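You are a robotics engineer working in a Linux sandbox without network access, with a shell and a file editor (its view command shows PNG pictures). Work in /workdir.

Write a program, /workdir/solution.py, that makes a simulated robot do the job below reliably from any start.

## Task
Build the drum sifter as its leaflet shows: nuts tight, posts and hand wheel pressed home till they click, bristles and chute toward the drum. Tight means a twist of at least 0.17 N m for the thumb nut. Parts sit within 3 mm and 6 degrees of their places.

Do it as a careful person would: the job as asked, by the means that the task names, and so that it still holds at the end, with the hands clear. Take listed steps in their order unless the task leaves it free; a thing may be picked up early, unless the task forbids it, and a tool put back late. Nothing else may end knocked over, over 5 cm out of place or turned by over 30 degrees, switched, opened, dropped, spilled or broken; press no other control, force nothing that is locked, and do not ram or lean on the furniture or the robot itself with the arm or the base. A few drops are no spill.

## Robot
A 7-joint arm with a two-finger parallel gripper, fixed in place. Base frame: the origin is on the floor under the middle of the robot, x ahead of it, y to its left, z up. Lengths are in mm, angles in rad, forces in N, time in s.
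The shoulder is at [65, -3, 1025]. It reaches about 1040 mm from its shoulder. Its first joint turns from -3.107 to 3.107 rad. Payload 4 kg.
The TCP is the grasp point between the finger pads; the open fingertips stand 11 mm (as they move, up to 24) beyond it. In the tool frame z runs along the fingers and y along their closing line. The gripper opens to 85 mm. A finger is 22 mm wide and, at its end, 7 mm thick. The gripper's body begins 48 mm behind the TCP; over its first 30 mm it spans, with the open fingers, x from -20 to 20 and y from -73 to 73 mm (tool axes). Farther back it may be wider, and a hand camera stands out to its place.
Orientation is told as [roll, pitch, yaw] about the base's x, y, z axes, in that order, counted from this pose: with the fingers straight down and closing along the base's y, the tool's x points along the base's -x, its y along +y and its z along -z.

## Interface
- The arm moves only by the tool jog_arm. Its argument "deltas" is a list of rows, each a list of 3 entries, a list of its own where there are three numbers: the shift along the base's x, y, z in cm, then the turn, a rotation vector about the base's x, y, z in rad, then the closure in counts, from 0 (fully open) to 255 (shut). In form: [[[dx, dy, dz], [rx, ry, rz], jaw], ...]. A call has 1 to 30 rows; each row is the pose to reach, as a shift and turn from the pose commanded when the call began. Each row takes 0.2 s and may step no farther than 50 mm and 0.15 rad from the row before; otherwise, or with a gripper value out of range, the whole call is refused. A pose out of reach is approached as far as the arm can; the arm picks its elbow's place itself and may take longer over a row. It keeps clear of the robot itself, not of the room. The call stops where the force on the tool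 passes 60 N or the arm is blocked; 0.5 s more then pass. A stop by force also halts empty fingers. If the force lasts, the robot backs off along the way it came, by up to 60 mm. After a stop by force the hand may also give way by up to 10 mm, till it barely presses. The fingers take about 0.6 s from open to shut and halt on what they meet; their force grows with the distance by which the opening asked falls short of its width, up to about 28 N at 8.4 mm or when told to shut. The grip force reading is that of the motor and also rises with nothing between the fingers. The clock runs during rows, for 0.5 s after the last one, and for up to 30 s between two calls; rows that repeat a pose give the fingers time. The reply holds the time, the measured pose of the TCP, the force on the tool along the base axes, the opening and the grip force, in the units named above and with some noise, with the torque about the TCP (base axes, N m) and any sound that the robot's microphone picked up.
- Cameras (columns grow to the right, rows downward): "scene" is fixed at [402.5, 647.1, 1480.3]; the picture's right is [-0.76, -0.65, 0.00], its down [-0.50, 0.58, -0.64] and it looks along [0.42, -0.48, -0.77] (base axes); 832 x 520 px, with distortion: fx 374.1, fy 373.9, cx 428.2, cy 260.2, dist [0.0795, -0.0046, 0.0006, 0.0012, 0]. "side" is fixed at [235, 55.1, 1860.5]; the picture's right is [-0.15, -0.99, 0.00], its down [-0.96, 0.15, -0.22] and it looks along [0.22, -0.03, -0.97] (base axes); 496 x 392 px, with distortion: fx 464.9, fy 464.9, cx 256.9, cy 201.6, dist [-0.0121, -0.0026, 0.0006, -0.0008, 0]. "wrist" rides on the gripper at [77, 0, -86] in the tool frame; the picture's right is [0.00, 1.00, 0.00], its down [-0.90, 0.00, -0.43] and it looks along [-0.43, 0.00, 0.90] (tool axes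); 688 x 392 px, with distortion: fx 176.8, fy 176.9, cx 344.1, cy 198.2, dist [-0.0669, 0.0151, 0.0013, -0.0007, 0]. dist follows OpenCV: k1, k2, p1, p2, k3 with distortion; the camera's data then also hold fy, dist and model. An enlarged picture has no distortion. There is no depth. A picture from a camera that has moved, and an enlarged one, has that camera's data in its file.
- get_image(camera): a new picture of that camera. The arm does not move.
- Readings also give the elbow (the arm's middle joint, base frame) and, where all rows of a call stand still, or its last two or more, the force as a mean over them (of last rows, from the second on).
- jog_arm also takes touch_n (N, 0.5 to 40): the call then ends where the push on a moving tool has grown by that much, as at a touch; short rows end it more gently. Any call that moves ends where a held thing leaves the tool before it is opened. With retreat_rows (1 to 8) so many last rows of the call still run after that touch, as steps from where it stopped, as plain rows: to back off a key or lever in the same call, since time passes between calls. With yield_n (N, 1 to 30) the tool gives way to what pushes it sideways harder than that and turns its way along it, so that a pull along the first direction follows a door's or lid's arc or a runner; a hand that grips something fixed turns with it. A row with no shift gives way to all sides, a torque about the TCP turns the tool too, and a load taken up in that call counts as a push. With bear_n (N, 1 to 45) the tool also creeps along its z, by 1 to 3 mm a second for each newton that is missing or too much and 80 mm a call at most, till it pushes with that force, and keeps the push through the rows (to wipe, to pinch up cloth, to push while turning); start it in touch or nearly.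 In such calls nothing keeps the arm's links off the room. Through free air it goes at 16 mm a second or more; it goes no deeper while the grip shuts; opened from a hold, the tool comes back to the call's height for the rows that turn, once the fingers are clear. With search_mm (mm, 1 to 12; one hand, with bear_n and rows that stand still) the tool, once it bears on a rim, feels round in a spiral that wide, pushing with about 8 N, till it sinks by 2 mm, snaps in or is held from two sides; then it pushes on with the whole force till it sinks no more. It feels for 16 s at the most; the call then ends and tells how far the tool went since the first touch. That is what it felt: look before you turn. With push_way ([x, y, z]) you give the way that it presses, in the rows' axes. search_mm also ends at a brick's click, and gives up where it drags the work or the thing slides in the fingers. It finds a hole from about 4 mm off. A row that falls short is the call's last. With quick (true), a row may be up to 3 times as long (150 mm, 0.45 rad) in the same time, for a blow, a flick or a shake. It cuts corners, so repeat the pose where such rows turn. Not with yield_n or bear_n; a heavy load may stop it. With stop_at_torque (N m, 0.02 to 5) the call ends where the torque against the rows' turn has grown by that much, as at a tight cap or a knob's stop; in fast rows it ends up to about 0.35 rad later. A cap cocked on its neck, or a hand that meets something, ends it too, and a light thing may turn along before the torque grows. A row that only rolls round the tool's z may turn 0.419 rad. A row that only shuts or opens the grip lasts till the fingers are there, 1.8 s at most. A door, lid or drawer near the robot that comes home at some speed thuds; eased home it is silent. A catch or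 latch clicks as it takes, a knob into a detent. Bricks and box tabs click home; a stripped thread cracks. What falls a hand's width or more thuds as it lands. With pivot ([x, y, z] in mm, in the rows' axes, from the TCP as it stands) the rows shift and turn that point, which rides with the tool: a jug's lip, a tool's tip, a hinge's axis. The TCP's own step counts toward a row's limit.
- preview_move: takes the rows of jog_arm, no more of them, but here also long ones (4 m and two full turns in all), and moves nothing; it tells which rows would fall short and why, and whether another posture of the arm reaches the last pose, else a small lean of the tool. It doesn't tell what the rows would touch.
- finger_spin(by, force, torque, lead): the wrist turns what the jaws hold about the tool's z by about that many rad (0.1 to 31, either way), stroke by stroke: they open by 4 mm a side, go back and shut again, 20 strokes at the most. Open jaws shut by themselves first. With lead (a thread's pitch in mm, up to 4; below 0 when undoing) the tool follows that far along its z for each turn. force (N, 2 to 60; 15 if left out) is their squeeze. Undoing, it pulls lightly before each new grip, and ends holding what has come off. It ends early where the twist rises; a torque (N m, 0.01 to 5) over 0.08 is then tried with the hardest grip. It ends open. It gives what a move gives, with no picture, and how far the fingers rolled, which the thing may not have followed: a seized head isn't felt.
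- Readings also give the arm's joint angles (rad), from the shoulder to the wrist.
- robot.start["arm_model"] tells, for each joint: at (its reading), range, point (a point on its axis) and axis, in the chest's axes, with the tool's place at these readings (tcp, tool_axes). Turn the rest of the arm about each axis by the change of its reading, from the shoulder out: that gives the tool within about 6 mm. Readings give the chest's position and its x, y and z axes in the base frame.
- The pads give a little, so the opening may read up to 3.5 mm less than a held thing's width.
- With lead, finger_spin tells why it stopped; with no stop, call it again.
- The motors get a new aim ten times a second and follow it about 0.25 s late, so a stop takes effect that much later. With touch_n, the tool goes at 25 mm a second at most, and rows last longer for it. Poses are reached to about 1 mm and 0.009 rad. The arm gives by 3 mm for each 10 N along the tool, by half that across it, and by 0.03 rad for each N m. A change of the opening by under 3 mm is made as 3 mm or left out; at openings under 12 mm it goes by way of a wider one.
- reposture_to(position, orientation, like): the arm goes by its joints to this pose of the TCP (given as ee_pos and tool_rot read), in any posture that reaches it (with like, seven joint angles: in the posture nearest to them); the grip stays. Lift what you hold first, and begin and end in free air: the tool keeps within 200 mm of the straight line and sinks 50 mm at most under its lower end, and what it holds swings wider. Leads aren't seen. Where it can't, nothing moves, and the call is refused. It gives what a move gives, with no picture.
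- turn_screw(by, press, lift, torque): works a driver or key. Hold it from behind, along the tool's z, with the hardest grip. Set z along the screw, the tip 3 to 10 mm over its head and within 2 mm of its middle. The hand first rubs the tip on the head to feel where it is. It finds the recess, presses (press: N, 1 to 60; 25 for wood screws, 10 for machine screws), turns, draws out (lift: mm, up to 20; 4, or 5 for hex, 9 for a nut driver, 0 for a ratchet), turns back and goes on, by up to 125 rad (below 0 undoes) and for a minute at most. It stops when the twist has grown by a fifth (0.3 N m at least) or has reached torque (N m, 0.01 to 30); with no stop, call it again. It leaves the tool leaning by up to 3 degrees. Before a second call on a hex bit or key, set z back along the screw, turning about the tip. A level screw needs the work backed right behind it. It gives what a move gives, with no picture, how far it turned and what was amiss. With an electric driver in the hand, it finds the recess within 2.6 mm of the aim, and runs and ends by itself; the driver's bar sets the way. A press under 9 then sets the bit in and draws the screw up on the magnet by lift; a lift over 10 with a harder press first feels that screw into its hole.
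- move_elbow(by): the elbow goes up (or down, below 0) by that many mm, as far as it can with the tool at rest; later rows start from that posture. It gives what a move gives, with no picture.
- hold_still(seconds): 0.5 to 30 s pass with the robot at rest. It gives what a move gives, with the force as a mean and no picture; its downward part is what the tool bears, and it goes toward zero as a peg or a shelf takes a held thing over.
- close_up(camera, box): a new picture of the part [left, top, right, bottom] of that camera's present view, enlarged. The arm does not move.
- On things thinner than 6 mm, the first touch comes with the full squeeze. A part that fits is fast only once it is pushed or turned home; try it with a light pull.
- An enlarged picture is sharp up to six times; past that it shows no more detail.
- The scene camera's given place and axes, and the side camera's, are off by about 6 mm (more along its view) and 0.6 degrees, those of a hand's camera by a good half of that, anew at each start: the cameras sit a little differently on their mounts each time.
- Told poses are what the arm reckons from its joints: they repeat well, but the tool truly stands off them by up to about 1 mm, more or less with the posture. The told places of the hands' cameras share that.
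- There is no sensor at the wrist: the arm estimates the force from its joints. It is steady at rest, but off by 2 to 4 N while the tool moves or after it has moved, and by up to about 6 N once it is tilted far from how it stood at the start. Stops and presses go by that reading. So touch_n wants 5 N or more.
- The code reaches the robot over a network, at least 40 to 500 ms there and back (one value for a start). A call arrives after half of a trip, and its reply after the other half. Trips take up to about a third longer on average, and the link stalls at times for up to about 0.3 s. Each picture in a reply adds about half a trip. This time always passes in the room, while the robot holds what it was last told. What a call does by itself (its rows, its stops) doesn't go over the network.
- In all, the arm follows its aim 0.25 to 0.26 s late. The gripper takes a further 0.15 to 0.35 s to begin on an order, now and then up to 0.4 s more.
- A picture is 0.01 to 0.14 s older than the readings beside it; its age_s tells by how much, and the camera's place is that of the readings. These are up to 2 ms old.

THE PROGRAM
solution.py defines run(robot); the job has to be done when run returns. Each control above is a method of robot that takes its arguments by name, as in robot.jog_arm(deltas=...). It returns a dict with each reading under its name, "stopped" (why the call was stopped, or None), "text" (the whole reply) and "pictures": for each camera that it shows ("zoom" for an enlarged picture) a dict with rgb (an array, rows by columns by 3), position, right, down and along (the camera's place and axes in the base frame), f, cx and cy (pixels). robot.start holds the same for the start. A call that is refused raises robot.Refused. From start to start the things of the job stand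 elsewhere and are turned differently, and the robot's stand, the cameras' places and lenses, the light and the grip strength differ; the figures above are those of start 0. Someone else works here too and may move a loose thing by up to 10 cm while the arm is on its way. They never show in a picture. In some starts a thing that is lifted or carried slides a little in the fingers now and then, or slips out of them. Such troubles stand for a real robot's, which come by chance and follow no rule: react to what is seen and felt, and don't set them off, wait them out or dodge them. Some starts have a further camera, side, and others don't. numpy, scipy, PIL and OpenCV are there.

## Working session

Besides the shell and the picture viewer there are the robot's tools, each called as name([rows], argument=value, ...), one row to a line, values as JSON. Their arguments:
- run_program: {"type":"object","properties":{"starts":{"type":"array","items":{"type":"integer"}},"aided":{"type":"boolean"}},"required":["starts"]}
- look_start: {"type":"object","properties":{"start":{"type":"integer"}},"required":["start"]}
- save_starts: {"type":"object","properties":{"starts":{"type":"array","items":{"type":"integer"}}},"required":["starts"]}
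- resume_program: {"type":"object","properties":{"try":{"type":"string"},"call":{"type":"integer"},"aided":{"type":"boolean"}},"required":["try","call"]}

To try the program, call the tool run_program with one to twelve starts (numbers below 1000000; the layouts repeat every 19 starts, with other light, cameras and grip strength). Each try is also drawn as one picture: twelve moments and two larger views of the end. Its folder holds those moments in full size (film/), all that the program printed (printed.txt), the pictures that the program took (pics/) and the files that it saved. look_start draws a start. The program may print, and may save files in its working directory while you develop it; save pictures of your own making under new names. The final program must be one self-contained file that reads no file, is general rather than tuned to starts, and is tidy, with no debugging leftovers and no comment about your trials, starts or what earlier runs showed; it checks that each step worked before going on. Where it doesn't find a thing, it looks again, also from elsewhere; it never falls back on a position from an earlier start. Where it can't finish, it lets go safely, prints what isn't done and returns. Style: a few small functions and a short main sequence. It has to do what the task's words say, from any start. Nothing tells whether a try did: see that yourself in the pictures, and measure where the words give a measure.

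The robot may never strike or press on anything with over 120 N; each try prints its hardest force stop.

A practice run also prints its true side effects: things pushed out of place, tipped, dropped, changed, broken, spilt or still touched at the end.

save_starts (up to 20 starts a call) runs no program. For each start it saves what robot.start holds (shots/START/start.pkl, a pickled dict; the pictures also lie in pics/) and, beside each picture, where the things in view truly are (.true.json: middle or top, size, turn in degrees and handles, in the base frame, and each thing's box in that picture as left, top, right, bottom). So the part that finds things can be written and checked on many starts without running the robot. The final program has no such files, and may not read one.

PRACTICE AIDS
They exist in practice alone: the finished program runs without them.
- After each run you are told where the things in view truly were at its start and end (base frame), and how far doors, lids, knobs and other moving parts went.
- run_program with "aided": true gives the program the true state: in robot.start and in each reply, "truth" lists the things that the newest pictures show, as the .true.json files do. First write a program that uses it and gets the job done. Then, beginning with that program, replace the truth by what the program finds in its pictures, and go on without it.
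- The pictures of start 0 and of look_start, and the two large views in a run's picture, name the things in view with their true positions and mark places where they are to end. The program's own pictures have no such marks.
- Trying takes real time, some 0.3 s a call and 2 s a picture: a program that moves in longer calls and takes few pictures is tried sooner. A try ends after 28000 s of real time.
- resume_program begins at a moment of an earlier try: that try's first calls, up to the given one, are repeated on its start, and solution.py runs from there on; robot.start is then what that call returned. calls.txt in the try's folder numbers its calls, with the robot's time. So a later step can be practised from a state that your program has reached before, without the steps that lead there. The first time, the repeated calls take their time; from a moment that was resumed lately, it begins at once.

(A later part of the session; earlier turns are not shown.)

```bash
cd /workdir && cat src/70_plan.py
```

```text
# ---------------------------------------------------------------- the kit, and ways to take its parts

Grip = namedtuple('Grip', 'tool width cost')
Plan = namedtuple('Plan', 'cost pose grip skew aim')
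SKEWS = about(shift(z=18), nudge(np.outer([0, -0.25, 0.25], np.eye(6)[3])))  # of the hand at a part; closing rights the part
SETTINGS = np.concatenate([RESTS, about(steps_about('z', 4), turn(x=0.26))])  # from the last ones it tips upright


def grips(centre, yaw, width, depths, cost=0, lean=np.eye(4)):
    """Tool poses at a part: pads on both sides of centre, the tips so deep past it, at all angles about the pads' axis."""
    frames = product(shift(*centre) @ turn(z=yaw) @ lean @ steps_about('y', 24) @ DOWN, steps_about('z', 2))
    return [Grip(frame @ shift(z=depth - fingertip(width)), width, cost + 2 * k)
            for frame in frames for k, depth in enumerate(depths)]


def wall_grips(half_length):
    return [grip for centre, yaw in [((0, 47.7, 22), 0), ((half_length - 2.3, 0, 22), -pi / 2)]
            for grip in grips(centre, yaw, 3, (10,), lean=turn(x=-0.133))]


def fits_hand(shape, grip):
    """Whether only the pads touch the part."""
    points, boxes = apply(inv(grip.tool), shape.cloud)[:, None], hand_boxes(grip.width + 2)
    return not ((points > boxes[:, ::2]) & (points < boxes[:, 1::2])).all(2).any()


class Kind:
    """A kind of part: its places on the base, the turns that leave it alike, its grips, its way in and its overhang."""

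    def __init__(self, name, shape, places, twins, grips, entry, way=-UP, overhang=None):
        self.name, self.shape, self.places, self.twins = name, shape, places, twins
        self.entry, self.way, self.overhang = entry, way, overhang
        self.grips = [grip for grip in grips if fits_hand(shape, grip)]


class Part(Thing):
    def __init__(self, kind, place):
        super().__init__(kind.shape)
        self.kind, self.place = kind, place


HALVES, ROUND = steps_about('z', 2), steps_about('z', 24)
KIT = [
    Kind('long pan', LONG_PAN, [shift(-36, 0, PLATE)], HALVES, wall_grips(62), 20),
    Kind('short pan', SHORT_PAN, [shift(70, 0, PLATE)], HALVES, wall_grips(30), 20),
    Kind('stand', STAND, [shift(x, 0, PLATE) for x in (120, -120)], HALVES,
         grips((0, 0, 80), pi / 2, 18, (12, 6)) + [grip for z in (70, 45, 20) for grip in grips((0, 0, z), 0, 80, (6, 0, -3), 10)], 136),
    Kind('drum', DRUM, [shift(z=112)], steps_about('x', 48), grips((90.5, 0, 0), 0, 8, (13, 9), lean=turn(y=0.1))
         + grips((-90.5, 0, 0), 0, 8, (13, 9), 3, turn(y=-0.1)), 22),
    Kind('keeper', KEEPER, [shift(x, 0, 118) for x in (120, -120)], about(shift(z=6), product(HALVES, RESTS[:2])),
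         [grip for y in (0, -24, 24) for grip in grips((0, y, 6), pi / 2, 18, (2.5, 0, -2), abs(y))]
         + grips((0, 0, 6), 0, 80, (2.5, 0, -2), 10)
         + [grip for y in (0, -24, 24) for grip in grips((0, y, 6), pi / 2, 12, (4, 0), 20 + abs(y), turn(x=pi / 2))], 35),
    Kind('nut', NUT, [shift(x, y, 130) for x, y in RODS], ROUND, grips((0, 0, 10), 0, 23, (5, 2.5, 0.5)), 23),
    Kind('wheel', WHEEL, [shift(141, 0, 112) @ turn(y=pi / 2)], ROUND, grips((0, 0, 16), 0, 48, (8, 5, 2)), 31,
         np.array([-1.0, 0, 0])),
    Kind('post', POST, [shift(x, y, PLATE) for x, y in SOCKETS], ROUND,
         grips((0, 0, 110), 0, 14, (20, 12, 4)) + grips((0, 0, 80), 0, 14, (0, -2.5), 10)
         + [grip for z in (15, 40, 60, 125) for grip in grips((0, 0, z), 0, 14, (4, 1), abs(z - 72))], 28),
    Kind('brush', BRUSH, [shift(0, 68, 156)], about(shift(z=9), steps_about('y', 2)),
         [grip for x in (0, -24, 24) for grip in grips((x, 0, 9), 0, 18, (-3.7,), abs(x) / 6)]
         + [grip for x in (-67.5, 67.5) for grip in grips((x, 0, 9), 0, 18, (5, 2), 12)], 22, overhang=(0, -1, 0)),
    Kind('hopper', HOPPER, [shift(-108, 0, 166)], np.eye(4)[None],
         grips((0, 0, 26), pi / 2, 56, (12, 6)) + grips((0, 0, 26), 0, 58, (12, 6), 12), 22, overhang=(1, 0, 0))]


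def reach_costs(bench, relief, poses, grips, gap, rise):
    """The cost of each grip at each of the part's poses."""
    tools = product(poses, [grip.tool for grip in grips])
    widths = np.tile([grip.width for grip in grips], len(poses))
    lean = np.arccos(-tools[:, 2, 2].clip(-1, 1))
    costs = 8 * lean ** 2 + BAN * (lean > 1.07)
    costs += np.maximum(bench.awkward(tools), bench.awkward(within_reach(shift(z=rise) @ tools)))
    for width in set(widths[costs < BAN]):
        chosen = (widths == width) & (costs < BAN)
        points = np.concatenate([hand(min(width + 2 * gap, OPEN)).cloud, hand(width).cloud[:400]])
        costs[chosen] += relief.crowding(tools[chosen], points)
    return costs.reshape(len(poses), -1)


def places(bench, part):
    """The poses in which the part is in its place, and no cost for any of them."""
    return bench.base.pose @ part.place @ part.kind.twins, 0


def parking(bench, part):
    """Poses at rest on the clear spot, and costs that favour the upright and the uncrowded."""
    poses = product(ROUND, SETTINGS)
    poses[:, :3, 3] = np.c_[bench.spot[:2] - middles(part.shape, poses)[:, :2], bench.table - lowest(part.shape, poses)]
    upright = (poses[:, 2, :3] @ part.kind.twins[:, :3, 2].T).max(1)
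    crowding = bench.relief(part).crowding(shift(z=5) @ poses, part.shape.cloud[::4])
    return poses, (240 * (1 - upright) + crowding)[:, None]


def plan(bench, part, aim, grips, whim):
    """The best grip to take the part from where it is to one of the aim's poses; a whim varies the choice."""
    relief, poses, (goals, extra) = bench.relief(part), part.pose @ part.kind.twins, aim(bench, part)
    own = np.array([grip.cost for grip in grips])
    taking = np.concatenate([reach_costs(bench, relief, poses, [grip._replace(tool=grip.tool @ skew) for grip in grips], 6, 80)
                             + (200 + 40 * own) * norm(rotvec(skew)) for skew in SKEWS])
    taking += whim * RANDOM.random(taking.shape)
    leaving = reach_costs(bench, relief, goals, grips, 3.5, part.kind.entry) + extra
    costs = taking.min(0) + leaving.min(0) + own
    best = costs.argmin()
    skew, twin = divmod(taking[:, best].argmin(), len(poses))
    log_plan(part, costs[best], grips[best], poses[twin], goals[leaving[:, best].argmin()], skew)  # dev
    return Plan(costs[best], poses[twin], grips[best], SKEWS[skew], aim)


def best_goal(bench, aim):
    """Of the aim's poses, the best one for the part as it is held; None if there is no room for the hand."""
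    part = bench.held
    goals, extra = aim(bench, part)
    costs = reach_costs(bench, bench.relief(part), goals, [Grip(inv(bench.hold), bench.span, 0)], 3.5, part.kind.entry) + extra
    costs = costs[:, 0] + norm(rotvec(goals @ inv(bench.arm.pose @ bench.hold)), axis=1)
    log('goal', costs.min())  # dev
    return goals[costs.argmin()] if costs.min() < BAN else None


def fitting_grips(part):
    """Nuts are turned about the tool's axis, and the wide grip would catch a keeper's stand."""
    suits = {NUT: lambda grip: grip.tool[2, 2] < -0.99, KEEPER: lambda grip: grip.width < 40}.get(part.shape, bool)
    return list(filter(suits, part.kind.grips))
```

```bash
cd /workdir && cat src/80_job.py
```

```text
# ---------------------------------------------------------------- handling a part

def holding(bench):
    return abs(bench.arm.width - bench.span + 1) < 4 and bench.arm.width > 1.5 and 'left' not in bench.arm.stopped


def pick(bench, part, move):
    """Checks from right above that the part is still there, and grips it."""
    arm, shape, bench.move = bench.arm, part.shape, move
    arm.grip(bench.span + 12)
    if not bench.travel(shift(z=60) @ move.pose @ move.grip.tool @ move.skew @ shift(z=-25)):
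        return False
    view = bench.glance(part, part.middle, shape.radius + 35)
    pose = refine(shape, move.pose, [view], [1.5, 1.5, 1, 0, 0, 1 / shape.radius], reaches=(10, 6, 3, 2))
    log_found(part, [(pose, support(shape, pose, [view], 0.6))], [view], 'hover')  # dev
    if support(shape, pose, [view], 0.6) < 0.28:
        return False
    part.pose, tool = pose, pose @ move.grip.tool @ move.skew
    if arm.slide(tool @ shift(z=-25), 15, touch_n=10) and arm.slide(tool, 5, touch_n=8):
        arm.grip(0)
        if holding(bench):
            bench.held, bench.hold = part, move.skew @ shift(y=-place_of(inv(arm.pose) @ tool)[1]) @ inv(arm.pose) @ pose
            return True
    for side in (-1, 1):  # something may be in a finger's way there
        x, y = (place_of(arm.pose, (0, side * (bench.span / 2 + 9), 20))[:2] - Relief.CORNER).astype(int)
        bench.clutter[y - 4:y + 5, x - 4:x + 5] += 40
    release(bench, 12)
    return False


def release(bench, gap=7):
    """Opens a little and backs off. A part that has slipped out is reckoned to lie below."""
    arm, part = bench.arm, bench.held
    if part:
        part.pose, bench.held = arm.pose @ bench.hold, None
        if not holding(bench):
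            part.pose = shift(z=bench.table - lowest(part.shape, part.pose)) @ part.pose
            log('LOST', part.kind.name, part.pose)  # dev
    arm.grip(bench.span + gap)
    arm.follow([*line(arm.pose, arm.pose @ shift(z=-30), 10), shift(z=20) @ arm.pose @ shift(z=-30)])


def measure_hold(bench):
    """Measures how the part sits in the fingers; true where the picture leaves no doubt."""
    part, tool = bench.held, bench.arm.pose
    view = bench.glance(part, middles(part.shape, tool @ bench.hold), part.shape.radius + 25)
    pose, score = find_held(part.shape, part.pose, view, tool @ shift(z=fingertip(bench.span) - 8), rotvec(bench.move.skew))
    if score > 0.12:
        bench.hold = inv(tool) @ pose
    return score > 0.42


def present(bench):
    """Holds the part low over the clear spot, ready to be set down, and measures it against the bare table."""
    arm, shape = bench.arm, bench.held.shape
    for _ in range(3):
        goal = best_goal(bench, parking)
        if goal is None:
            goal = shift(*bench.spot) @ DOWN @ bench.hold
            goal = shift(z=bench.table - lowest(shape, goal)) @ goal
        target = goal @ inv(bench.hold)
        arrived = bench.travel(shift(z=35) @ target)
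        if not holding(bench):
            return
        measure_hold(bench)
        if arrived and norm(rotvec(target @ bench.hold @ inv(goal))) < 0.15:
            arm.slide(shift(z=20) @ goal @ inv(bench.hold), 8)
            return


def align(bench):
    """Brings the held part before its place, by pictures of both. Returns the tool's target, if it gets there."""
    arm, part, off = bench.arm, bench.held, np.inf
    back = shift(*-bench.base.pose[:3, :3] @ part.kind.way * part.kind.entry)
    for attempt in range(5):
        if off > 2:
            goal = best_goal(bench, places) if holding(bench) else None
            if goal is None or not bench.travel(shift(z=15) @ back @ goal @ inv(bench.hold)):
                return None
            place, target = inv(bench.base.pose) @ goal, goal @ inv(bench.hold)
        if not holding(bench):
            return None
        base = bench.track_base((place_of(arm.pose) + middles(part.shape, target @ bench.hold)) / 2)
        if base is None and not attempt:
            bench.locate_base()
            continue
        sure = measure_hold(bench)
        change = inv(target) @ (bench.base.pose if base is None else base) @ place @ inv(bench.hold)
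        target, off = target @ change, max(norm(place_of(change)) / 2.5, norm(rotvec(change)) / 0.04)
        log('change', change)  # dev
        if off > 2 and not sure:
            present(bench)
        elif off <= 2 and arm.slide(back @ target, 8) and attempt and off < 1:
            return target
    return target if off <= 2 else None


def advance(arm, target, way, force, step=2.5):
    """Goes on along the way till it touches; tells how far short of the target it is."""
    arm.slide(shift(*way * 4) @ target, step, touch_n=force)
    log('short', (place_of(target) - place_of(arm.pose)) @ way)  # dev
    return (place_of(target) - place_of(arm.pose)) @ way


def lay(bench, target, way, slack=2.5):
    """Brings the part to within a slack of the target; where it catches, feels for the way on."""
    arm = bench.arm
    for spiral in (2.5, 4, 0):
        if advance(arm, target, way, 6, 2) < (slack if spiral else max(slack, 6.5)):
            return True
        if spiral and holding(bench):
            arm.feel(way, 8, spiral)
            target = shift(*way * ((place_of(target) - place_of(arm.pose)) @ way)) @ arm.pose
    return False


def click(bench, target, way):
    """Presses the part home, ever harder, till it clicks."""
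    arm, clicks = bench.arm, bench.arm.clicks
    if not lay(bench, target, way, 7):
        return False
    for _ in range(10):
        if arm.clicks == clicks and (place_of(arm.pose) - place_of(target)) @ way < 7:
            arm.slide(shift(*way * 2.5) @ arm.pose, 1)
    bench.held.mounted = arm.clicks > clicks
    return True


def screw(bench, target, way):
    """Sets the nut on its thread and spins it tight."""
    arm, nut = bench.arm, bench.held
    if not lay(bench, target, way, 9):
        return False
    station = [*place_of(arm.pose)[:2], (bench.base.pose @ nut.place)[2, 3] + 6 + fingertip(bench.span)]
    bench.held, nut.pose = None, bench.base.pose @ nut.place
    for _ in range(7):
        arm.note(arm.robot.finger_spin(by=21, force=20, torque=0.25, lead=1))
        nut.mounted = 'twist' in arm.stopped
        if nut.mounted or arm.width < bench.span:
            break
        arm.grip(bench.span + 10)
        arm.raise_elbow()
        arm.slide(shift(*station - place_of(arm.pose)) @ arm.pose, 3, touch_n=6)
    return True


FASTENED = {NUT: screw, WHEEL: click, POST: click}


def fit_in(bench, short):
    """Puts the held part in its place; short is how far it has to go if it is part of the way in already."""
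    arm, part = bench.arm, bench.held
    way = bench.base.pose[:3, :3] @ part.kind.way
    for attempt in range(3):
        target = align(bench) if attempt or short is None else shift(*way * short) @ arm.pose
        if target is None or part.shape is NUT and bench.hold[2, 2] > -0.99:
            return False
        if FASTENED.get(part.shape, lay)(bench, target, way):
            if part.kind.overhang:  # with the pins against the back of its holes, it can't sag
                arm.slide(shift(*bench.base.pose[:3, :3] @ part.kind.overhang * 2.5 + 1.5 * way) @ arm.pose, 0.6)
            return True
        arm.slide(shift(*-way * part.kind.entry) @ target, 5, touch_n=8)
        if holding(bench):
            present(bench)
    return False


def park(bench):
    """Sets the held part down on the clear spot, or failing that right below."""
    present(bench)
    if holding(bench):
        drop = lowest(bench.held.shape, bench.arm.pose @ bench.hold) - bench.table
        advance(bench.arm, shift(z=-3 - drop) @ bench.arm.pose, -UP, 5, 1.5)


def drags(bench, part):
    """Ways to slide the part, the easiest first: the shift, and the pose in which the shut fingers press on its top."""
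    relief, cloud, options = bench.relief(part), apply(part.pose, part.shape.cloud), []
    top = shift(*cloud[norm(cloud - part.middle - 200 * UP, axis=1).argmin()]) @ turn(*rotvec(bench.base.pose))
    leans = [shift(y=y) @ turn(a, b) for y in (-4, 4) for a in np.arange(-2, 3) / 10 for b in (-0.3, 0, 0.3)]
    tools = top @ product(leans, ROUND @ DOWN @ shift(z=-fingertip(0)))
    for way in (top @ ROUND[::2])[:, :3, 0]:
        costs = 30 * (1 + tools[:, 2, 2])
        for length in (0, 14, 28, 50, 75, 100, 130, 160, 200):
            step = shift(*way * length)
            costs += (relief.crowding(step @ tools, hand(0).cloud) + bench.awkward(step @ tools)) / 4
            if costs.min() > BAN / 4 or length and relief.crowding(shift(z=4) @ step[None], cloud)[0] > BAN:
                break
            options += [(costs.min() + length / 3, step, tools[costs.argmin()])] * (length > 0)
    return [option[1:] for option in sorted(options, key=lambda option: option[0])]


def drag(bench, part):
    """Slides a part that the fingers can't get round to where they can."""
    arm, pose = bench.arm, part.pose
    for step, tool in drags(bench, part):
        part.pose = step @ pose
        freed, part.pose = plan(bench, part, parking, part.kind.grips, 0).cost < 500, pose
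        if freed:
            log('DRAG', step, tool)  # dev
            arm.grip(0)
            if bench.travel(shift(z=30) @ tool) and advance(arm, shift(z=-3) @ tool, -UP, 6, 2) < 10:
                arm.follow(line(arm.pose, step @ arm.pose, 4), bear_n=6, push_way=[0, 0, -1])
                part.pose = step @ pose
            arm.slide(shift(z=40) @ arm.pose, 5)
            return


# ---------------------------------------------------------------- the job

def offset(bench, part):
    """How far the part is from its place: across its way in, short along it, and by angle."""
    poses = inv(bench.base.pose) @ part.pose @ part.kind.twins
    axis = {NUT: 2, POST: 2, WHEEL: 2, DRUM: 0}.get(part.shape)
    angles = norm(rotvec(inv(part.place) @ poses), axis=1) if axis is None else np.arccos(
        (poses[:, :3, axis] @ part.place[:3, axis]).clip(-1, 1))
    error = middles(part.shape, part.place) - middles(part.shape, poses[angles.argmin()])
    short = error @ part.kind.way
    return norm(error - short * part.kind.way), short, angles.min()


def choose_move(bench, part, attempt, started):
    """Straight to the part's place, or first to the clear spot where that is much easier."""
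    direct = plan(bench, part, places, fitting_grips(part), attempt)
    parked = attempt and norm(part.middle[:2] - bench.spot[:2]) < 50
    if direct.cost < (BAN if started or parked else 45):
        return direct
    detour = plan(bench, part, parking, part.kind.grips, attempt)
    return detour if detour.cost + 30 < direct.cost else direct


def handle(bench, part, attempt):
    """Checks whether the part is in its place; if not, takes it there or a step on the way."""
    across, short, angle = offset(bench, part)
    bench.spot = part.middle if bench.spot is None else bench.spot
    log('offset', part.kind.name, across, short, angle)  # dev
    if TRUTH and across < 9: log_truth(bench.arm.robot)  # dev
    slack = 2.7 if part.shape in (LONG_PAN, SHORT_PAN) else 4.5  # the others are centred by pins or slots
    part.mounted = part.shape not in FASTENED and across < slack and -6 < short < 3 and angle < 0.07 + attempt / 400
    if part.mounted:
        return
    started = part.shape in FASTENED and across < 4 and short < part.kind.entry and angle < 0.2
    move = choose_move(bench, part, attempt, started)
    if move.cost > BAN and not started:
        drag(bench, part)
        part.stuck = getattr(part, 'stuck', 0) + 1  # dev
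    if move.cost > BAN or started and move.aim is parking or not pick(bench, part, move):
        return
    if not started:
        bench.arm.slide(shift(z=35) @ bench.arm.pose, 8)
    placed = holding(bench) and move.aim is places and fit_in(bench, short if started else None)
    if holding(bench) and not placed:
        park(bench)
    release(bench)


def install(bench, part):
    """Keeps at one part till it is seen, heard or felt to be in its place."""
    for attempt in range(14):
        try:
            if DROP and getattr(part, 'stuck', 0) > 3 or DROP and attempt > 8: return False  # dev
            if not bench.locate(part):
                return False
            handle(bench, part, attempt)
        except bench.arm.robot.Refused as refusal:
            print('Refused:', refusal)
            if bench.held:
                park(bench)
            release(bench)
        if part.mounted:
            part.pose = bench.base.pose @ part.place
            return True
    return False


def survey(bench):
    """Finds the base and the parts, the largest first."""
    for _ in range(3):
        pictures = bench.sweep()
        if bench.find_base(pictures):
            bench.parts = [Part(kind, place) for kind in KIT for place in kind.places]
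            bench.find_parts(pictures, sorted(bench.parts, key=lambda part: -part.shape.radius * (part.shape is not POST)))
            keep_survey(bench, pictures)  # dev
            return True
    return False


def run(robot):
    bench = Bench(Arm(robot))
    if not survey(bench):
        print('Not done: the base was not found.')
        return
    if LIMIT == 0: return finish_log(bench)  # dev
    for part in bench.parts:
        if skipped(bench, part): continue  # dev
        log('==== PART', part.kind.name, part.place); note_time()  # dev
        if not install(bench, part):
            print(f'Not done: the {part.kind.name} and all after it.')
            if DROP: FAILED.add(part.kind.name); log('GAVE UP'); continue  # dev
            break
    bench.arm.slide(shift(z=1050 - bench.arm.pose[2, 3]) @ bench.arm.pose, 40)
    finish_log(bench)  # dev
```

```bash
cd /workdir && cat src/30_view.py src/40_find.py; cat dev/debug.py
```

```text
# ---------------------------------------------------------------- pictures

COLOURS = {  # by redness, yellowness and lightness, each counted from the table's wood
    'teal': lambda r, y, v: (r < -0.28) & (abs(y + 0.1) < 0.22),
    'blue': lambda r, y, v: (r < -0.1) & (y < -0.4),
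    'pink': lambda r, y, v: (abs(r - 0.28) < 0.28) & (y < -0.13) & (r - y > 0.28),
    'red': lambda r, y, v: (r > 0.42) & (y < 0.3),
    'brown': lambda r, y, v: (abs(r - 0.45 * y - 0.18) < 0.11) & (abs(y - 0.2) < 0.35),
    'yellow': lambda r, y, v: (r > -0.17) & (y - r > 0.3) & (y + 0.25 * v > 0.2),
    'white': lambda r, y, v: (abs(r + 0.2) < 0.16) & (abs(y + 0.23) < 0.14) & (v > 0),
    'black': lambda r, y, v: (abs(r + 0.13) < 0.15) & (abs(y + 0.2) < 0.16) & (v < 0.1),
    'grey': lambda r, y, v: (abs(r + 0.17) < 0.15) & (abs(y + 0.22) < 0.16) & (v > -0.9),
    'wood': lambda r, y, v: (abs(r - 0.4 * y) < 0.07) & (abs(y - 0.11) < 0.2)}


def hues(rgb):
    return np.log(rgb.astype('f4') + 8) @ np.array([[1, -1, 0], [0, 1, -1], [1 / 3] * 3], 'f4').T


def wood_of(pictures):
    """The commonest light hue."""
    samples = np.concatenate([hues(picture['rgb'][::6, ::6]).reshape(-1, 3) for picture in pictures])
    wood = np.median(samples[samples[:, 2] > np.median(samples[:, 2])], 0)
    for _ in range(3):
        wood = np.median(samples[norm((samples - wood) * [1, 1, 0.2], axis=1) < 0.1], 0)
    return wood


def blurred(image, blur):
    return cv2.GaussianBlur(image.astype('f4'), (0, 0), blur)


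def sample(image, uv):
    return cv2.remap(image, uv.astype('f4'), None, cv2.INTER_LINEAR)


def camera_pose(picture):
    axes = np.array([picture['right'], picture['down'], picture['along']]).T
    return nudge([*picture['position'], *Rotation.from_matrix(axes).as_rotvec()])


class View:
    """An enlarged picture of the wrist camera; mount is the error of that camera's told place."""

    def __init__(self, picture, mount, wood, hand=np.zeros((0, 4, 3))):
        self.f, self.middle = float(picture['f']), np.array([picture['cx'], picture['cy']], 'f4')
        self.told = camera_pose(picture)
        self.camera, self.maps = self.told @ mount, {}
        self.screens, self.fingers = apply(inv(self.camera), hand), len(hand)
        self.rgb, self.hue = picture['rgb'], hues(blurred(picture['rgb'], 0.8)) - wood
        self.log = blurred(np.log(self.rgb + 20.0), 0.6)

    def mask(self, colour):
        return COLOURS[colour](*self.hue.transpose(2, 0, 1))

    @cached_property
    def ridges(self):
        """The thinned edges: their strength times the cosine and sine of twice their direction."""
        dx, dy = (cv2.Sobel(self.log, -1, *order, scale=0.25) for order in ((1, 0), (0, 1)))
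        thin = cv2.Canny((dx * 1000).astype('i2'), (dy * 1000).astype('i2'), 40, 60, L2gradient=True) > 0
        tensor = np.dstack([(dx * dx - dy * dy).sum(2), 2 * (dx * dy).sum(2)])
        return tensor * (thin / (norm(tensor, axis=2) + 0.12 ** 2))[..., None].astype('f4')

    def spots(self, shape):
        """The shape's colour, counting less amid a patch that is too large for the shape."""
        mask = self.mask(shape.colour).astype('f4')
        return mask * np.clip(1.6 - 1.6 * cv2.blur(mask, (int(shape.patch * self.f / 170),) * 2), 0.03, 1)

    def clues(self, shape, blur):
        """Blurred maps of the edges, one of the shape's colour and one that is full all over, in thousandths."""
        if (shape, blur) not in self.maps:
            edges, tint = blurred(self.ridges, blur) * blur * 2.5, blurred(self.spots(shape), blur)
            edges /= np.maximum(norm(edges, axis=2, keepdims=True), 1)
            self.maps[shape, blur] = (1000 * np.dstack([edges, tint, np.ones_like(tint)])).astype('i2')
        return self.maps[shape, blur]

    def pixels(self, points):
        return points[..., :2] * (self.f / np.maximum(points[..., 2:], 1)) + self.middle

    def shows(self, points, radius=0):
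        """Whether points, given in the camera's axes, lie within a radius of what the picture shows."""
        half = np.array(self.rgb.shape[1::-1]) / 2
        beyond = (abs(self.pixels(points) - half) - half + 3).max(-1)
        return (beyond * points[..., 2] < radius * self.f) & (points[..., 2] > 20)

    def screen(self, shape, T):
        """Takes note of a thing that may hide others."""
        self.screens = np.concatenate([self.screens, apply(inv(self.camera) @ T, shape.walls)])

    def erase(self, shape, T):
        """Takes a known thing's colours out, so that it isn't taken for another."""
        quads = apply(inv(self.camera) @ T, shape.quads)
        for quad in self.pixels(quads[(quads[..., 2] > 20).all(1) & self.shows(quads, 100).any(1)]).round().astype('i4'):
            cv2.polylines(cv2.fillConvexPoly(self.hue, quad, (0, 0, 0)), [quad], True, (0, 0, 0), 4)

    def bares(self, shape, poses):
        """At which of the poses the middle of the shape is in the picture, and behind nothing but the hand."""
        points = apply(inv(self.camera), middles(shape, poses))
        bare = self.shows(points, shape.radius * 0.7)
        bare[bare] = ~hidden(points[bare], self.screens[self.fingers:])
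        return bare

    def steps(self, uv, normal, reach):
        """Offsets and weights of the steps in colour along short lines across expected edges."""
        along = np.arange(-reach - 2, reach + 3.0)
        grid = (uv[:, None, None] + along[:, None, None] * normal[:, None, None]
                + np.array([[-1.2], [0], [1.2]]) * (normal[:, ::-1] * [1, -1])[:, None, None])
        lines = cv2.remap(self.log, grid.astype('f4').reshape(len(uv), -1, 2), None, cv2.INTER_LINEAR,
                          borderMode=cv2.BORDER_REPLICATE).reshape(len(uv), len(along), 3, 3).mean(2)
        slope = norm(lines[:, 2:] - lines[:, :-2], axis=2)
        a, b, c = slope[:, :-2], slope[:, 1:-1], slope[:, 2:]
        offset = along[2:-2] + np.clip(0.5 * (a - c) / np.minimum(a - 2 * b + c, -1e-6), -0.5, 0.5)
        return offset, np.where((b > a) & (b >= c), b * b / (b * b + 0.12 ** 2), 0)


def hidden(points, quads):
    """Which points lie behind some quad, seen from the origin."""
    normal = unit(areas(quads))
    level = (normal * quads[:, 0]).sum(1)
    quads, normal, level = (a[level < 0].astype('f4') for a in (quads, normal, level))
    points = points.T.astype('f4')
    covered = normal @ points < level[:, None] - 0.8
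    for k in range(4):
        covered &= np.cross(quads[:, k], quads[:, (k + 1) % 4]) @ points <= 0
    return covered.any(0)


def in_sight(shape, view, M, points, facing):
    """Indices of the points that the view shows of the shape at M in its axes, thinned out as they face it less."""
    points = apply(M, points)
    index = np.flatnonzero((facing > np.arange(len(points)) * 0.618 % 1) & view.shows(points))
    return index[~hidden(points[index], np.concatenate([apply(M, shape.quads), view.screens]))]


def outline(shape, view, M):
    """The edge points in sight, their pixels, and the directions across the edges there."""
    rays = unit(inv(M)[:3, 3] - shape.edge)
    a, b = np.einsum('nkj,nj->kn', shape.normals, rays) > 0
    facing = np.where(shape.sharp, a | b, a != b) * 1.2 * norm(np.cross(rays, shape.tangent), axis=1)
    index = in_sight(shape, view, M, shape.edge, facing)
    points = shape.edge[index]
    uv = view.pixels(apply(M, points))
    return points, uv, unit(view.pixels(apply(M, points + 0.1 * shape.tangent[index])) - uv)[:, ::-1] * [1, -1]


def fit(sightings, place, spread, reaches=(6, 3, 2)):
    """The parameters x at which the edges of (shape, view) pairs, put at place(x), match their pictures."""
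    spread = np.array(spread, float) + 1e-6
    x = np.zeros(len(spread))
    for reach in reaches:
        seen = [(k, view, *outline(shape, view, M)) for k, ((shape, view), M) in enumerate(zip(sightings, place(x)))]
        seen = [item for item in seen if len(item[2])]
        if not seen:
            break

        def moved(x):
            M = place(x)
            return np.concatenate([((view.pixels(apply(M[k], points)) - uv) * normal).sum(1)
                                   for k, view, points, uv, normal in seen])
        offset, weight = map(np.concatenate, zip(*[view.steps(uv, n, reach + 1) for _, view, _, uv, n in seen]))
        now = moved(x)
        slopes = np.array([(moved(x + 1e-3 * step) - now) / 1e-3 for step in np.diag(spread)]).T
        for blur in np.geomspace(reach / 2, max(reach / 6, 0.7), 8):
            error = offset - moved(x)[:, None]
            share = weight * np.exp(-0.5 * (error / blur) ** 2)
            share /= (share.sum(1, keepdims=True) + 0.15) * 8 * blur ** 2
            stiffness = (slopes.T * share.sum(1)) @ slopes + np.eye(len(x))
            x = x + spread * np.linalg.solve(stiffness, slopes.T @ (share * error).sum(1) - x / spread)
    return x


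def refine(shape, T, views, spread, frame=None, reaches=(6, 3, 2)):
    """Fits a pose; spread tells how far it may shift and turn in the axes of a frame, by default about its middle."""
    frame = shift(*apply(T, shape.centre)) if frame is None else frame
    eyes, inner = np.reshape([inv(view.camera) @ frame for view in views], (-1, 4, 4)), inv(frame) @ T
    x = fit([(shape, view) for view in views], lambda x: eyes @ (nudge(x) @ inner), spread, reaches)
    return frame @ nudge(x) @ inner


# ---------------------------------------------------------------- finding shapes

RESTS = np.array([turn(), turn(x=pi), turn(x=pi / 2), turn(x=-pi / 2), turn(y=pi / 2), turn(y=-pi / 2)])
FLIPS = product(steps_about('z', 4), RESTS)


def lowest(shape, poses):
    return (poses[..., 2, :3] @ shape.corners.T).min(-1) + poses[..., 2, 3]


def guesses(shape, view, levels):
    """Poses at rest on one of the levels that put a painted point on a pixel of the shape's colour."""
    uv = RANDOM.permutation(np.argwhere(view.spots(shape) ** 2 > RANDOM.random(view.rgb.shape[:2]))[:, ::-1])[:12000]
    n, eye = len(uv), view.camera[:3, 3]
    angles = RANDOM.normal(size=(n, 3)) * [0.3, 0.3, 0] * (RANDOM.random((n, 1)) < 0.2 * shape.tips)
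    T = nudge(np.c_[np.zeros((n, 3)), angles]) @ nudge(np.c_[np.zeros((n, 5)), RANDOM.uniform(-pi, pi, n)])
    T = T @ RESTS[RANDOM.choice(6, n, p=[0.5] + [0.1] * 5) * shape.tips]
    T[:, 2, 3] = RANDOM.choice(levels, n) - lowest(shape, T)
    spots = ((T[:, 2, :3] @ shape.paint_normal.T > shape.least_up) * RANDOM.random((n, len(shape.paint)))).argmax(1)
    points = np.einsum('nij,nj->ni', T[:, :3, :3], shape.paint[spots]) + T[:, :3, 3]
    rays = np.c_[(uv - view.middle) / view.f, np.ones(n)] @ view.camera[:3, :3].T
    points -= eye + rays * ((points[:, 2] - eye[2]) / np.minimum(rays[:, 2], -0.1))[:, None]
    T[:, :2, 3] = -points[:, :2]
    return T[view.bares(shape, T)]


def mean_of(values, shown, chosen):
    return (values * chosen).sum(1) / ((shown * chosen).sum(1) + 2)


def rate(shape, poses, views, blur):
    """How well each of many poses agrees with the pictures: edges along its own, its colour within and not around."""
    if len(poses) > 1500:
        return np.concatenate([rate(shape, half, views, blur) for half in np.array_split(poses, 2)])
    total, weight = np.zeros((2, len(poses)))
    edge, normals, sharp = shape.edge[shape.few], shape.normals[shape.few], shape.sharp[shape.few]
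    points = np.concatenate([edge, edge + shape.tangent[shape.few], edge + 6 * unit(normals.sum(1)), shape.paint])
    points, cuts = np.c_[points, np.ones(len(points))].T.astype('f4'), len(edge) * np.arange(1, 4)
    for view in views:
        near = view.bares(shape, poses)
        if not near.any():
            continue
        M = (inv(view.camera) @ poses[near]).astype('f4')
        eye = -np.einsum('nji,nj->ni', M[:, :3, :3], M[:, :3, 3])
        uv, ahead, around, within = np.split(view.pixels((M[:, :3] @ points).transpose(0, 2, 1)), cuts, 1)
        (cos2, sin2, _, shown), around, within = (
            sample(view.clues(shape, blur), pixels).transpose(2, 0, 1) * np.float32(0.001) for pixels in (uv, around, within))
        a, b, facing = (eye @ n.T > (n * p).sum(1) for n, p in
                        [(normals[:, 0], edge), (normals[:, 1], edge), (shape.paint_normal, shape.paint)])
        dx, dy = (ahead - uv).transpose(2, 0, 1)
        match = np.maximum((cos2 * (dy * dy - dx * dx) - 2 * sin2 * dx * dy) / (dx * dx + dy * dy + 1e-6), -0.2)
        colour = (mean_of(*within[2:], facing & (poses[near, 2, :3] @ shape.paint_normal.T > shape.least_up))
                  - 0.8 * mean_of(*around[2:], (a != b) & shape.painted[shape.few]))
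        total[near] += shown.mean(1) * colour.clip(0) * (mean_of(match, shown, np.where(sharp, a | b, a != b)) + blur / 20)
        weight[near] += shown.mean(1)
    return total / (weight + 1.5)


def distinct(shape, poses, scores, count):
    """The best poses, no two of which look alike."""
    R = poses[:, :3, :3]
    spread = R @ np.cov(shape.edge.T) @ R.transpose(0, 2, 1) / shape.radius
    marks = np.c_[middles(shape, poses), place_of(poses, shape.paint.mean(0)), spread.reshape(-1, 9)]
    order, kept = np.argsort(-scores), []
    while len(order) and len(kept) < count:
        kept.append(order[0])
        order = order[norm(marks[order] - marks[order[0]], axis=1) > shape.radius / 6 + 1]
    return poses[kept]


def climb(shape, poses, views, levels, freedom, frame=np.eye(4)):
    """Shakes the poses, ever less, and keeps what rates better; freedom tells how often along and about a frame's axes."""
    for size in np.geomspace(1, 0.1, 14) * (3 + shape.radius / 6):
        steps = RANDOM.normal(size=(len(poses), 24, 6)) * size * np.repeat([1, 1.5 / shape.radius], 3)
        steps *= RANDOM.random(steps.shape) < freedom
        steps[:, 0] = 0
        motions, centres = about(shift(*-place_of(frame)) @ frame, nudge(steps)), middles(shape, poses)[:, None]
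        motions[..., :3, 3] += centres - (motions[..., :3, :3] @ centres[..., None])[..., 0]
        trials = motions @ poses[:, None]
        low = lowest(shape, trials)
        trials[..., 2, 3] += np.clip(low, min(levels) - 3, max(levels) + 5) - low
        scores = rate(shape, trials.reshape(-1, 4, 4), views, 3 if size > 2.5 else 1.5).reshape(len(poses), -1)
        poses = trials[np.arange(len(poses)), scores.argmax(1)]
    return poses, scores.max(1)


def support(shape, T, views, trust=0.2):
    """From 0 to 1: how far the pictures bear out the edges and, where it isn't taken on trust, the colour."""
    scores, weights = [], []
    for view in views:
        M = inv(view.camera) @ T
        points, uv, normal = outline(shape, view, M)
        facing = 1.5 * (unit(inv(M)[:3, 3] - shape.paint) * shape.paint_normal).sum(1)
        paint = shape.paint[in_sight(shape, view, M, shape.paint, facing * (shape.paint_normal @ T[2, :3] > shape.least_up))]
        if len(points) > 5:
            tint = sample(view.clues(shape, 1.5), view.pixels(apply(M, paint))[None])[..., 2].mean() if len(paint) else 0
            offset, weight = view.steps(uv, normal, 3)
            match = (weight * np.exp(-0.5 * (offset / (0.5 + 0.4 * view.f / norm(middles(shape, M)))) ** 2)).max(1)
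            scores.append(match.mean() * min(trust + tint / 1000, 1))
            weights.append(len(points) / shape.sharp.sum())
    return np.dot(scores, weights) / (sum(weights) + 0.1)


def settle(shape, T, views):
    """The fitted pose and its support; the shape is taken to rest on a face unless the pictures say otherwise."""
    views = [view for view in views if view.shows(middles(shape, inv(view.camera) @ T), shape.radius / 2)]
    free = refine(shape, T, views, [4, 4, 4] + [4 / shape.radius * shape.tips] * 2 + [4 / shape.radius])
    axes = np.concatenate([free[:3, :3].T, -free[:3, :3].T])
    level = about(shift(*middles(shape, free)), swing(axes[axes[:, 2].argmax()], UP)) @ free
    level = refine(shape, level, views, [2, 2, 2, 0, 0, 2 / shape.radius], reaches=(4, 2))
    found = (level, support(shape, level, views)), (free, support(shape, free, views) * (0.98 - 2.5 / shape.radius))
    return max(found, key=lambda f: f[1])


def find(shape, views, levels, odds):
    """The best pose by support and odds, and its score."""
    poses = np.concatenate([guesses(shape, view, levels) for view in views])
    poses = RANDOM.permutation(poses[odds(poses) > 0])[:15000]
    if not len(poses):
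        return None, 0
    freedom = [0.6, 0.6, 0.3, 0.3 * shape.tips, 0.3 * shape.tips, 0.6]
    poses, scores = climb(shape, distinct(shape, poses, rate(shape, poses, views, 3), 40), views, levels, freedom)
    flips = about(shift(*shape.paint.mean(0)), FLIPS if shape.tips else FLIPS[::6])
    poses = product(distinct(shape, poses, scores * odds(poses), 6), flips)
    poses, scores = climb(shape, distinct(shape, poses, rate(shape, poses, views, 3), 24), views, levels, freedom)
    found = [settle(shape, T, views) for T in distinct(shape, poses, scores * odds(poses), 5)]
    for view in views:
        view.maps.clear()
    return max(((T, score * odds(T[None])[0]) for T, score in found), key=lambda f: f[1])


def sharpness(shape, T, view):
    """How much better the edges match than they would a little to either side, as they might in any busy picture."""
    points, uv, normal = outline(shape, view, inv(view.camera) @ T)
    if not len(points):
        return 0
    offset, weight = view.steps(uv, normal, 10)
    match = [(weight * np.exp(-0.5 * ((offset - k) / 1.2) ** 2)).max(1).sum() for k in (0, -8, -4, 4, 8)]
    return (match[0] - 0.7 * np.mean(match[1:])) / (len(points) + 20)


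def find_held(shape, T, view, pads, skew):
    """The pose and match of a thing that was at T between the pads; it may have slid, swung, or stayed askew."""
    freedom, play = np.array([0.7, 0, 0.7, 0, 0.7, 0]), 3 if shape is POST else 1
    steps = RANDOM.normal(size=(4000, 6)) * [16, 0, 10, 0, 0.3, 0] * (RANDOM.random((4000, 6)) < freedom)
    poses = about(pads, nudge(steps)) @ T
    poses, scores = climb(shape, distinct(shape, poses, rate(shape, poses, [view], 6), 16), [view], (0, 9999), freedom, pads)
    slides = [shift(x, 0, z) for x in (-7, -3.5, 0, 3.5, 7) for z in range(0, 22, 3)] + [turn(*-0.8 * skew)]
    swings = product([turn(y=a) for a in np.linspace(-0.6, 0.6, 120) * play], [shift(z=z) for z in range(0, 40, 8)])
    swings = about(pads, swings) @ T
    starts = [*about(pads, np.array(slides)) @ T, *distinct(shape, poses, scores, 4),
              *distinct(shape, swings, rate(shape, swings, [view], 3), 6)]
    poses = [refine(shape, T, [view], [1.5, 0.7, 1, 0.01, 0.015, 0.01], pads, (8, 4, 2))] + [
        refine(shape, pose, [view], [3, 0.7, 3, 0.02, 0.05, 0.02], pads, (9, 5, 2)) for pose in starts]
    slips = about(inv(pads), poses @ inv(T))
    doubts = (norm(place_of(slips), axis=1) / 60) ** 2 + (norm(rotvec(slips), axis=1) / play) ** 2
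    found = [(pose, sharpness(shape, pose, view) * odds) for pose, odds in zip(poses, np.r_[1, 0.91 / (1 + doubts[1:])])]
    log_hold(shape, T, view, pads, found)  # dev
    return max(found, key=lambda f: f[1])


def calibrate(base, views, known):
    """The error of the camera's told place, and the base's pose, that suit the views and the known (shape, view, pose)."""
    eyes, fixed = inv([view.told for view in views]), [inv(view.told) @ T for _, view, T in known]

    def place(x):
        return inv(nudge(x[:6])) @ np.array([*eyes @ base @ nudge([*x[6:9], 0, 0, x[9]]), *fixed])
    x = fit([(BASE, view) for view in views] + [sighting[:2] for sighting in known], place,
            [3] * 3 + [0.006] * 3 + [8] * 3 + [0.02], (20, 14, 9, 6, 3, 2))
    return nudge(x[:6]), base @ nudge([*x[6:9], 0, 0, x[9]])


# ---- development aids
import pickle, time, traceback, re, resource
LIMIT = 99
_L = dict(n=0, t=0, lines=[], t0=time.time(), ims=[], quiet=False)
def _f(a):
    if isinstance(a, np.ndarray) and a.shape == (4, 4):
        return '<%.1f %.1f %.1f | %.3f %.3f %.3f>' % (*a[:3, 3], *rotvec(a))
    if isinstance(a, (float, np.floating)): return '%.3g' % a
    if isinstance(a, np.ndarray): return str(a.round(1).tolist())
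    return str(a)
def log(*a):
    with open('log.txt', 'a') as f: f.write('%5.0f ' % _L['t'] + ' '.join(map(_f, a)) + '\n')
def note_time(): log('real', round(time.time() - _L['t0']), 'cpu', round(time.process_time()), 'MB', resource.getrusage(0).ru_maxrss // 1024)
def log_reply(r):
    _L['t'] = r['time_s']; _L['n'] += 1
    ex = [l for l in r['text'].split('\n') if l and not l.startswith(('time_s', 'ee_pos', 'tool_rot', 'force:', 'moment:', 'gripper_width', 'grip_force', 'joint', 'elbow', 'chest', 'mean force'))]
    who = [f.name for f in traceback.extract_stack()[-7:-2] if f.name not in ('follow', 'run', 'install', 'slide')][-2:]
    log('  .', '/'.join(who), r['ee_pos'], 'F', r['force'], 'w', r['gripper_width'], 'q', np.array(r['joint angles'])[[2, 4, 5, 6]], ' '.join(ex).replace('; the commanded pose is now the measured one', '').replace(": the force on the tool changed by as much as was asked; the commanded pose now lies on the row's line, as far along as the tool got", ' TOUCH').replace('the tool went since the first touch', 'went')[:230] if _L['n'] > 1 else '')
def _draw(v, pairs, tag):
    im = np.ascontiguousarray(v.rgb[:, :, ::-1])
    for (sh, T), col in zip(pairs, [(0, 255, 0), (0, 0, 255), (255, 0, 255)]):
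        if T is None: continue
        for u in outline(sh, v, inv(v.camera) @ T)[1]: cv2.circle(im, tuple(np.round(u * 16).astype(int)), 9, col, -1, cv2.LINE_AA, 4)
    k = len(_L['ims']); _L['ims'].append(k)
    cv2.putText(im, f'{k} {tag}', (3, 18), 0, .65, (0, 0, 0), 4); cv2.putText(im, f'{k} {tag}', (3, 18), 0, .65, (255, 255, 255), 1)
    cv2.imwrite('d%03d.jpg' % k, im, [cv2.IMWRITE_JPEG_QUALITY, 88])
    return k
def _name(t): return t.kind.name if hasattr(t, 'kind') else 'base'
def _slim(v): return dict(rgb=v.rgb, f=v.f, middle=v.middle, told=v.told, camera=v.camera, screens=v.screens.astype('f4'), fingers=v.fingers)
def log_found(thing, found, views, reach):
    best = max(found[::-1], key=lambda f: f[1]); ks = []
    if reach:
        ks = [_draw(v, [(thing.shape, best[0])], '%s %s %.2f' % (_name(thing), _f(reach), best[1])) for v in views]
        pickle.dump(dict(name=_name(thing), was=thing.pose, found=found, views=[_slim(v) for v in views]), open('v%03d.pkl' % ks[0], 'wb'))
    d = '' if thing.pose is None or best[0] is None else middles(thing.shape, best[0]) - thing.middle
    log('found', _name(thing), reach, [round(float(f[1]), 2) for f in found], best[0], 'moved', d, 'pics', ks)
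def log_hold(shape, T, view, pads, found):
    b = int(np.argmax([f[1] for f in found])); name = [k.name for k in KIT if k.shape is shape][0]
    k = _draw(view, [(shape, found[b][0])], 'hold %s %.2f' % (name, found[b][1]))
    pickle.dump(dict(name=name, was=T, found=found, pads=pads, views=[_slim(view)]), open('v%03d.pkl' % k, 'wb'))
    log('hold', b, '%.2f/%.2f' % (found[0][1], max(f[1] for f in found[1:])), inv(pads) @ found[b][0] @ inv(T) @ pads, 'pic', k)
_STARTS = [[270.4, 372.0, 990.1], [133.3, 439.5, 1017.4], [276.7, 386.4, 1008.4], [435.9, 175.4, 995.2], [267.8, 359.8, 1058.6], [483.6, 249.0, 1055.0], [162.5, 429.8, 1057.1], [234.8, 378.4, 1085.1], [459.3, 26.4, 1032.0], [469.8, 43.4, 1089.0], [473.1, -41.2, 1035.8], [520.1, 55.9, 988.2], [278.5, 415.4, 1044.2], [510.9, 23.4, 1032.8], [535.3, 55.6, 1020.3], [273.3, 355.6, 1029.1], [75.0, 453.7, 992.0], [366.1, 371.0, 1008.5], [122.5, 443.1, 1071.8]]
ONLY = {}
def skipped(bench, part):
    k = int(norm(np.array(_STARTS) - bench.arm.robot.start['ee_pos'], axis=1).argmin())
    if FAILED & NEEDS.get(part.kind.name, set()): return True
    return k in ONLY and part.kind.name.split()[-1] not in ONLY[k]
def log_plan(part, cost, grip, pose, goal, skew):
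    a, b = pose @ grip.tool, goal @ grip.tool
    log('plan', cost, 'skew', skew, 'w', grip.width, 'gc', grip.cost, 'lean', np.degrees(np.arccos(-np.clip([a[2, 2], b[2, 2]], -1, 1))), 'q', posture(np.array([a, b]))[:, 2:])
def keep(name, views): pickle.dump([_slim(v) for v in views], open(name + '.pkl', 'wb'))
def keep_survey(bench, pictures):
    pickle.dump(dict(pictures=pictures, mount=bench.mount, wood=bench.wood, base=bench.base.pose, leaflet=bench.leaflet.pose, clutter=bench.clutter.astype('u1'), camera=bench.arm.camera,
                     parts=[(p.kind.name, p.pose) for p in bench.parts]), open('survey.pkl', 'wb'))
TRUTH = False
def finish_log(bench):
    for k in range(4 * TRUTH): log_truth(bench.arm.robot); bench.arm.note(bench.arm.robot.hold_still(seconds=30))
    note_time(); print('robot s', round(_L['t']), 'real', round(time.time() - _L['t0']))
def log_truth(robot, names=('brush', 'hopper')):
    r = robot.get_image(camera='wrist')
    log('truth', [(t['name'].split()[-1], t['centre'], t['tilt']) for t in r.get('truth', []) if t['name'].split()[-1] in names])
def log_path(bench, path):
    if bench.held:
        poses = inv(bench.base.pose) @ path @ bench.hold
        log('path', len(path), 'h', lowest(bench.held.shape, poses).round()[::2].astype(int).tolist(), 'xy', middles(bench.held.shape, poses)[[0, len(path) // 2, -1], :2].round().astype(int).tolist())

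DROP, FAILED, _RNG = 0, set(), np.random.default_rng()
NEEDS = dict(drum={'stand'}, keeper={'stand'}, nut={'stand', 'keeper'}, wheel={'stand', 'drum', 'keeper'}, brush={'post'}, hopper={'post'})
_travel = Bench.travel
def _dropping(self, target):
    part, arm = self.held, self.arm
    if DROP and part and not hasattr(part, 'dropped'):
        part.dropped = True
        if _RNG.random() < (DROP.get(part.kind.name, 0) if isinstance(DROP, dict) else DROP):
            arm.straighten()
            def cut(poses, **o):
                del arm.follow
                k = int(_RNG.integers(1, len(poses) - 1)); T = inv(self.base.pose) @ poses[k] @ self.hold
                log('DROP', part.kind.name, '%d/%d' % (k, len(poses)), 'at', middles(part.shape, T)[:2], 'h', lowest(part.shape, T))
                if k > 25: arm.follow(poses[:k - 24]); poses = poses[k - 25:]; k = 25
                opened = int(np.clip(255 * (1 - (self.span + 22) / OPEN), 0, 255))
                arm.note(arm.robot.jog_arm(deltas=[[*arm.way_to(T), arm.closure if i < k - 1 else opened] for i, T in enumerate([*poses[:k + 1], poses[k], poses[k]])]))
                arm.grip(0); arm.stopped = 'left'
                return False
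            arm.follow = cut
    return _travel(self, target)
Bench.travel = _dropping
```

```bash
cd /workdir && ls runs | tail -30; cat sm.sh dr.sh lg.sh; ./sm.sh runs/028*
```

```text
022_start23
022_start27
022_start30
022_start37
023_start39
023_start40
023_start41
023_start42
023_start49
023_start52
025_start108
025_start110
025_start39
025_start40
025_start41
025_start43
026_start101
026_start102
026_start108
026_start114
026_start39
026_start40
027_start103
027_start104
027_start105
027_start107
028_start108
028_start111
028_start112
028_start113
#!/bin/bash
# sm.sh RUN... : one line per part
for r in "$@"; do echo "== $r $(grep -h ' real ' /workdir/runs/$r/log.txt | tail -1) | $(tr '\n' ' ' < /workdir/runs/$r/printed.txt | cut -c1-300)"; python3 - $r <<'P'
import sys,re
out=[];cur=''
for l in open(f'/workdir/runs/{sys.argv[1]}/log.txt'):
    w=l.split(); t=w[0]
    if 'PART' in l: out.append(cur); cur='%s %s:'%(t,l.split('PART ')[1].split(' <')[0].replace(' pan',''))
    elif w[1]=='short': cur+=' s%.0f'%float(w[2])
    elif w[1]=='offset':
        a,s,g=map(float,w[-3:]); cur+=' [%.1f %.1f %.2f]'%(a,s,g) if a<15 else ' @'
    elif w[1]=='LOST': cur+=' LOST'
    elif w[1]=='plan' and float(w[2])>25: cur+=' p%.0f'%float(w[2])
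    elif w[1]=='goal' and float(w[2])>25: cur+=' g%.0f'%float(w[2])
    elif w[1]=='hold':
        v=[float(x) for x in re.search('<(.*)>',l)[1].replace('|','').split()]; a=sum(x*x for x in v[:3])**.5; b=sum(x*x for x in v[3:])**.5
        if a>3 or b>.04: cur+=' H%.0f/%.0f'%(a,b*57)
    elif w[1]=='truth': cur+=' T'+re.sub(r"[\[\]\(\)',]|\.0",'',l.split('truth ')[1].strip())
    elif w[1]=='found':
        m=re.search(r'found (\D+?) (\S+) \[([^\]]*)\]',l); sc=max(map(float,m[3].split(',')))
        if m[2]=='hover' and sc<.33: cur+=' hov%.2f'%sc
        elif m[2]=='track' and sc<.3: cur+=' trk'
        elif m[2]=='260': cur+=' wide%.2f'%sc
        elif m[2]=='None' and sc<.3: cur+=' %s%.2f'%(m[1],sc)
        elif m[2][0].isdigit() and sc<.37: cur+=' low%.2f'%sc
    elif w[1]=='.':
        if 'heard' in l: cur+=' '+re.search(r'heard: (\w+)',l)[1]
        if 'feel' in w[2]: cur+=' feel'
        if 'rolled' in l: cur+=' r%.0f'%float(re.search(r'rolled: (\S+)',l)[1])+('!' if 'twist' in l else '?' if 'stopped' in l else '')
        if w[2] in('align/present','fit_in/present'): cur+=' pres'
        if w[2].endswith('straighten'): cur+=' UNWIND'
        if 'park/advance' in w[2]: cur+=' PARK'
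        if 'limit' in l or 'blocked' in l: cur+=' FORCE@'+t
        if 'out of reach' in l and 'elbow' not in w[2] and cur.count('oor')<3: cur+=' oor@'+t
        if w[2].endswith('pick') and 'TOUCH' in l: cur+=' picktouch@'+t
print(' | '.join(out+[cur]))
P
done
#!/bin/bash
for r in "$@"; do echo "== $r"; awk '/==== PART/{if(l&&(d||n>2||g))print l, "t",$1-t0; l=$4; t0=$1; d=n=g=0} /DROP/{sub(/^ *[0-9]+ DROP [a-z ]*/,""); l=l" | "$0; d=1} /LOST/&&!d{l=l" LOST"; d=1} /DRAG/{l=l" DRAG"} /GAVE UP/{l=l" GAVEUP"; g=1} / plan /{n++; l=l" p"int($3)} END{print l}' /workdir/runs/$r/log.txt | cut -c1-170; done
#!/bin/bash
# lg.sh run from to [grep -v pattern]
awk -v a=$2 -v b=$3 '$1>=a && $1<=b' /workdir/runs/$1/log.txt | grep -v "${4:-circle/travel\| real \|pick/grip\|pick/travel\|base track\| change \|release\|<module>\|fit_in/align}" | sed 's/\.0\b//g; s/0\.000/0/g; s/, /,/g' | cut -c1-${5:-190}
== runs/028_start108  | 
== runs/028_start111  | 
== runs/028_start112  | 
== runs/028_start113  | grep: /workdir/runs/runs/028_start108/log.txt: No such file or directory
./sm.sh: line 3: /workdir/runs/runs/028_start108/printed.txt: No such file or directory
Traceback (most recent call last):
  File "<stdin>", line 3, in <module>
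FileNotFoundError: [Errno 2] No such file or directory: '/workdir/runs/runs/028_start108/log.txt'
grep: /workdir/runs/runs/028_start111/log.txt: No such file or directory
./sm.sh: line 3: /workdir/runs/runs/028_start111/printed.txt: No such file or directory
Traceback (most recent call last):
  File "<stdin>", line 3, in <module>
FileNotFoundError: [Errno 2] No such file or directory: '/workdir/runs/runs/028_start111/log.txt'
grep: /workdir/runs/runs/028_start112/log.txt: No such file or directory
./sm.sh: line 3: /workdir/runs/runs/028_start112/printed.txt: No such file or directory
Traceback (most recent call last):
  File "<stdin>", line 3, in <module>
FileNotFoundError: [Errno 2] No such file or directory: '/workdir/runs/runs/028_start112/log.txt'
grep: /workdir/runs/runs/028_start113/log.txt: No such file or directory
./sm.sh: line 3: /workdir/runs/runs/028_start113/printed.txt: No such file or directory
Traceback (most recent call last):
  File "<stdin>", line 3, in <module>
FileNotFoundError: [Errno 2] No such file or directory: '/workdir/runs/runs/028_start113/log.txt'
```

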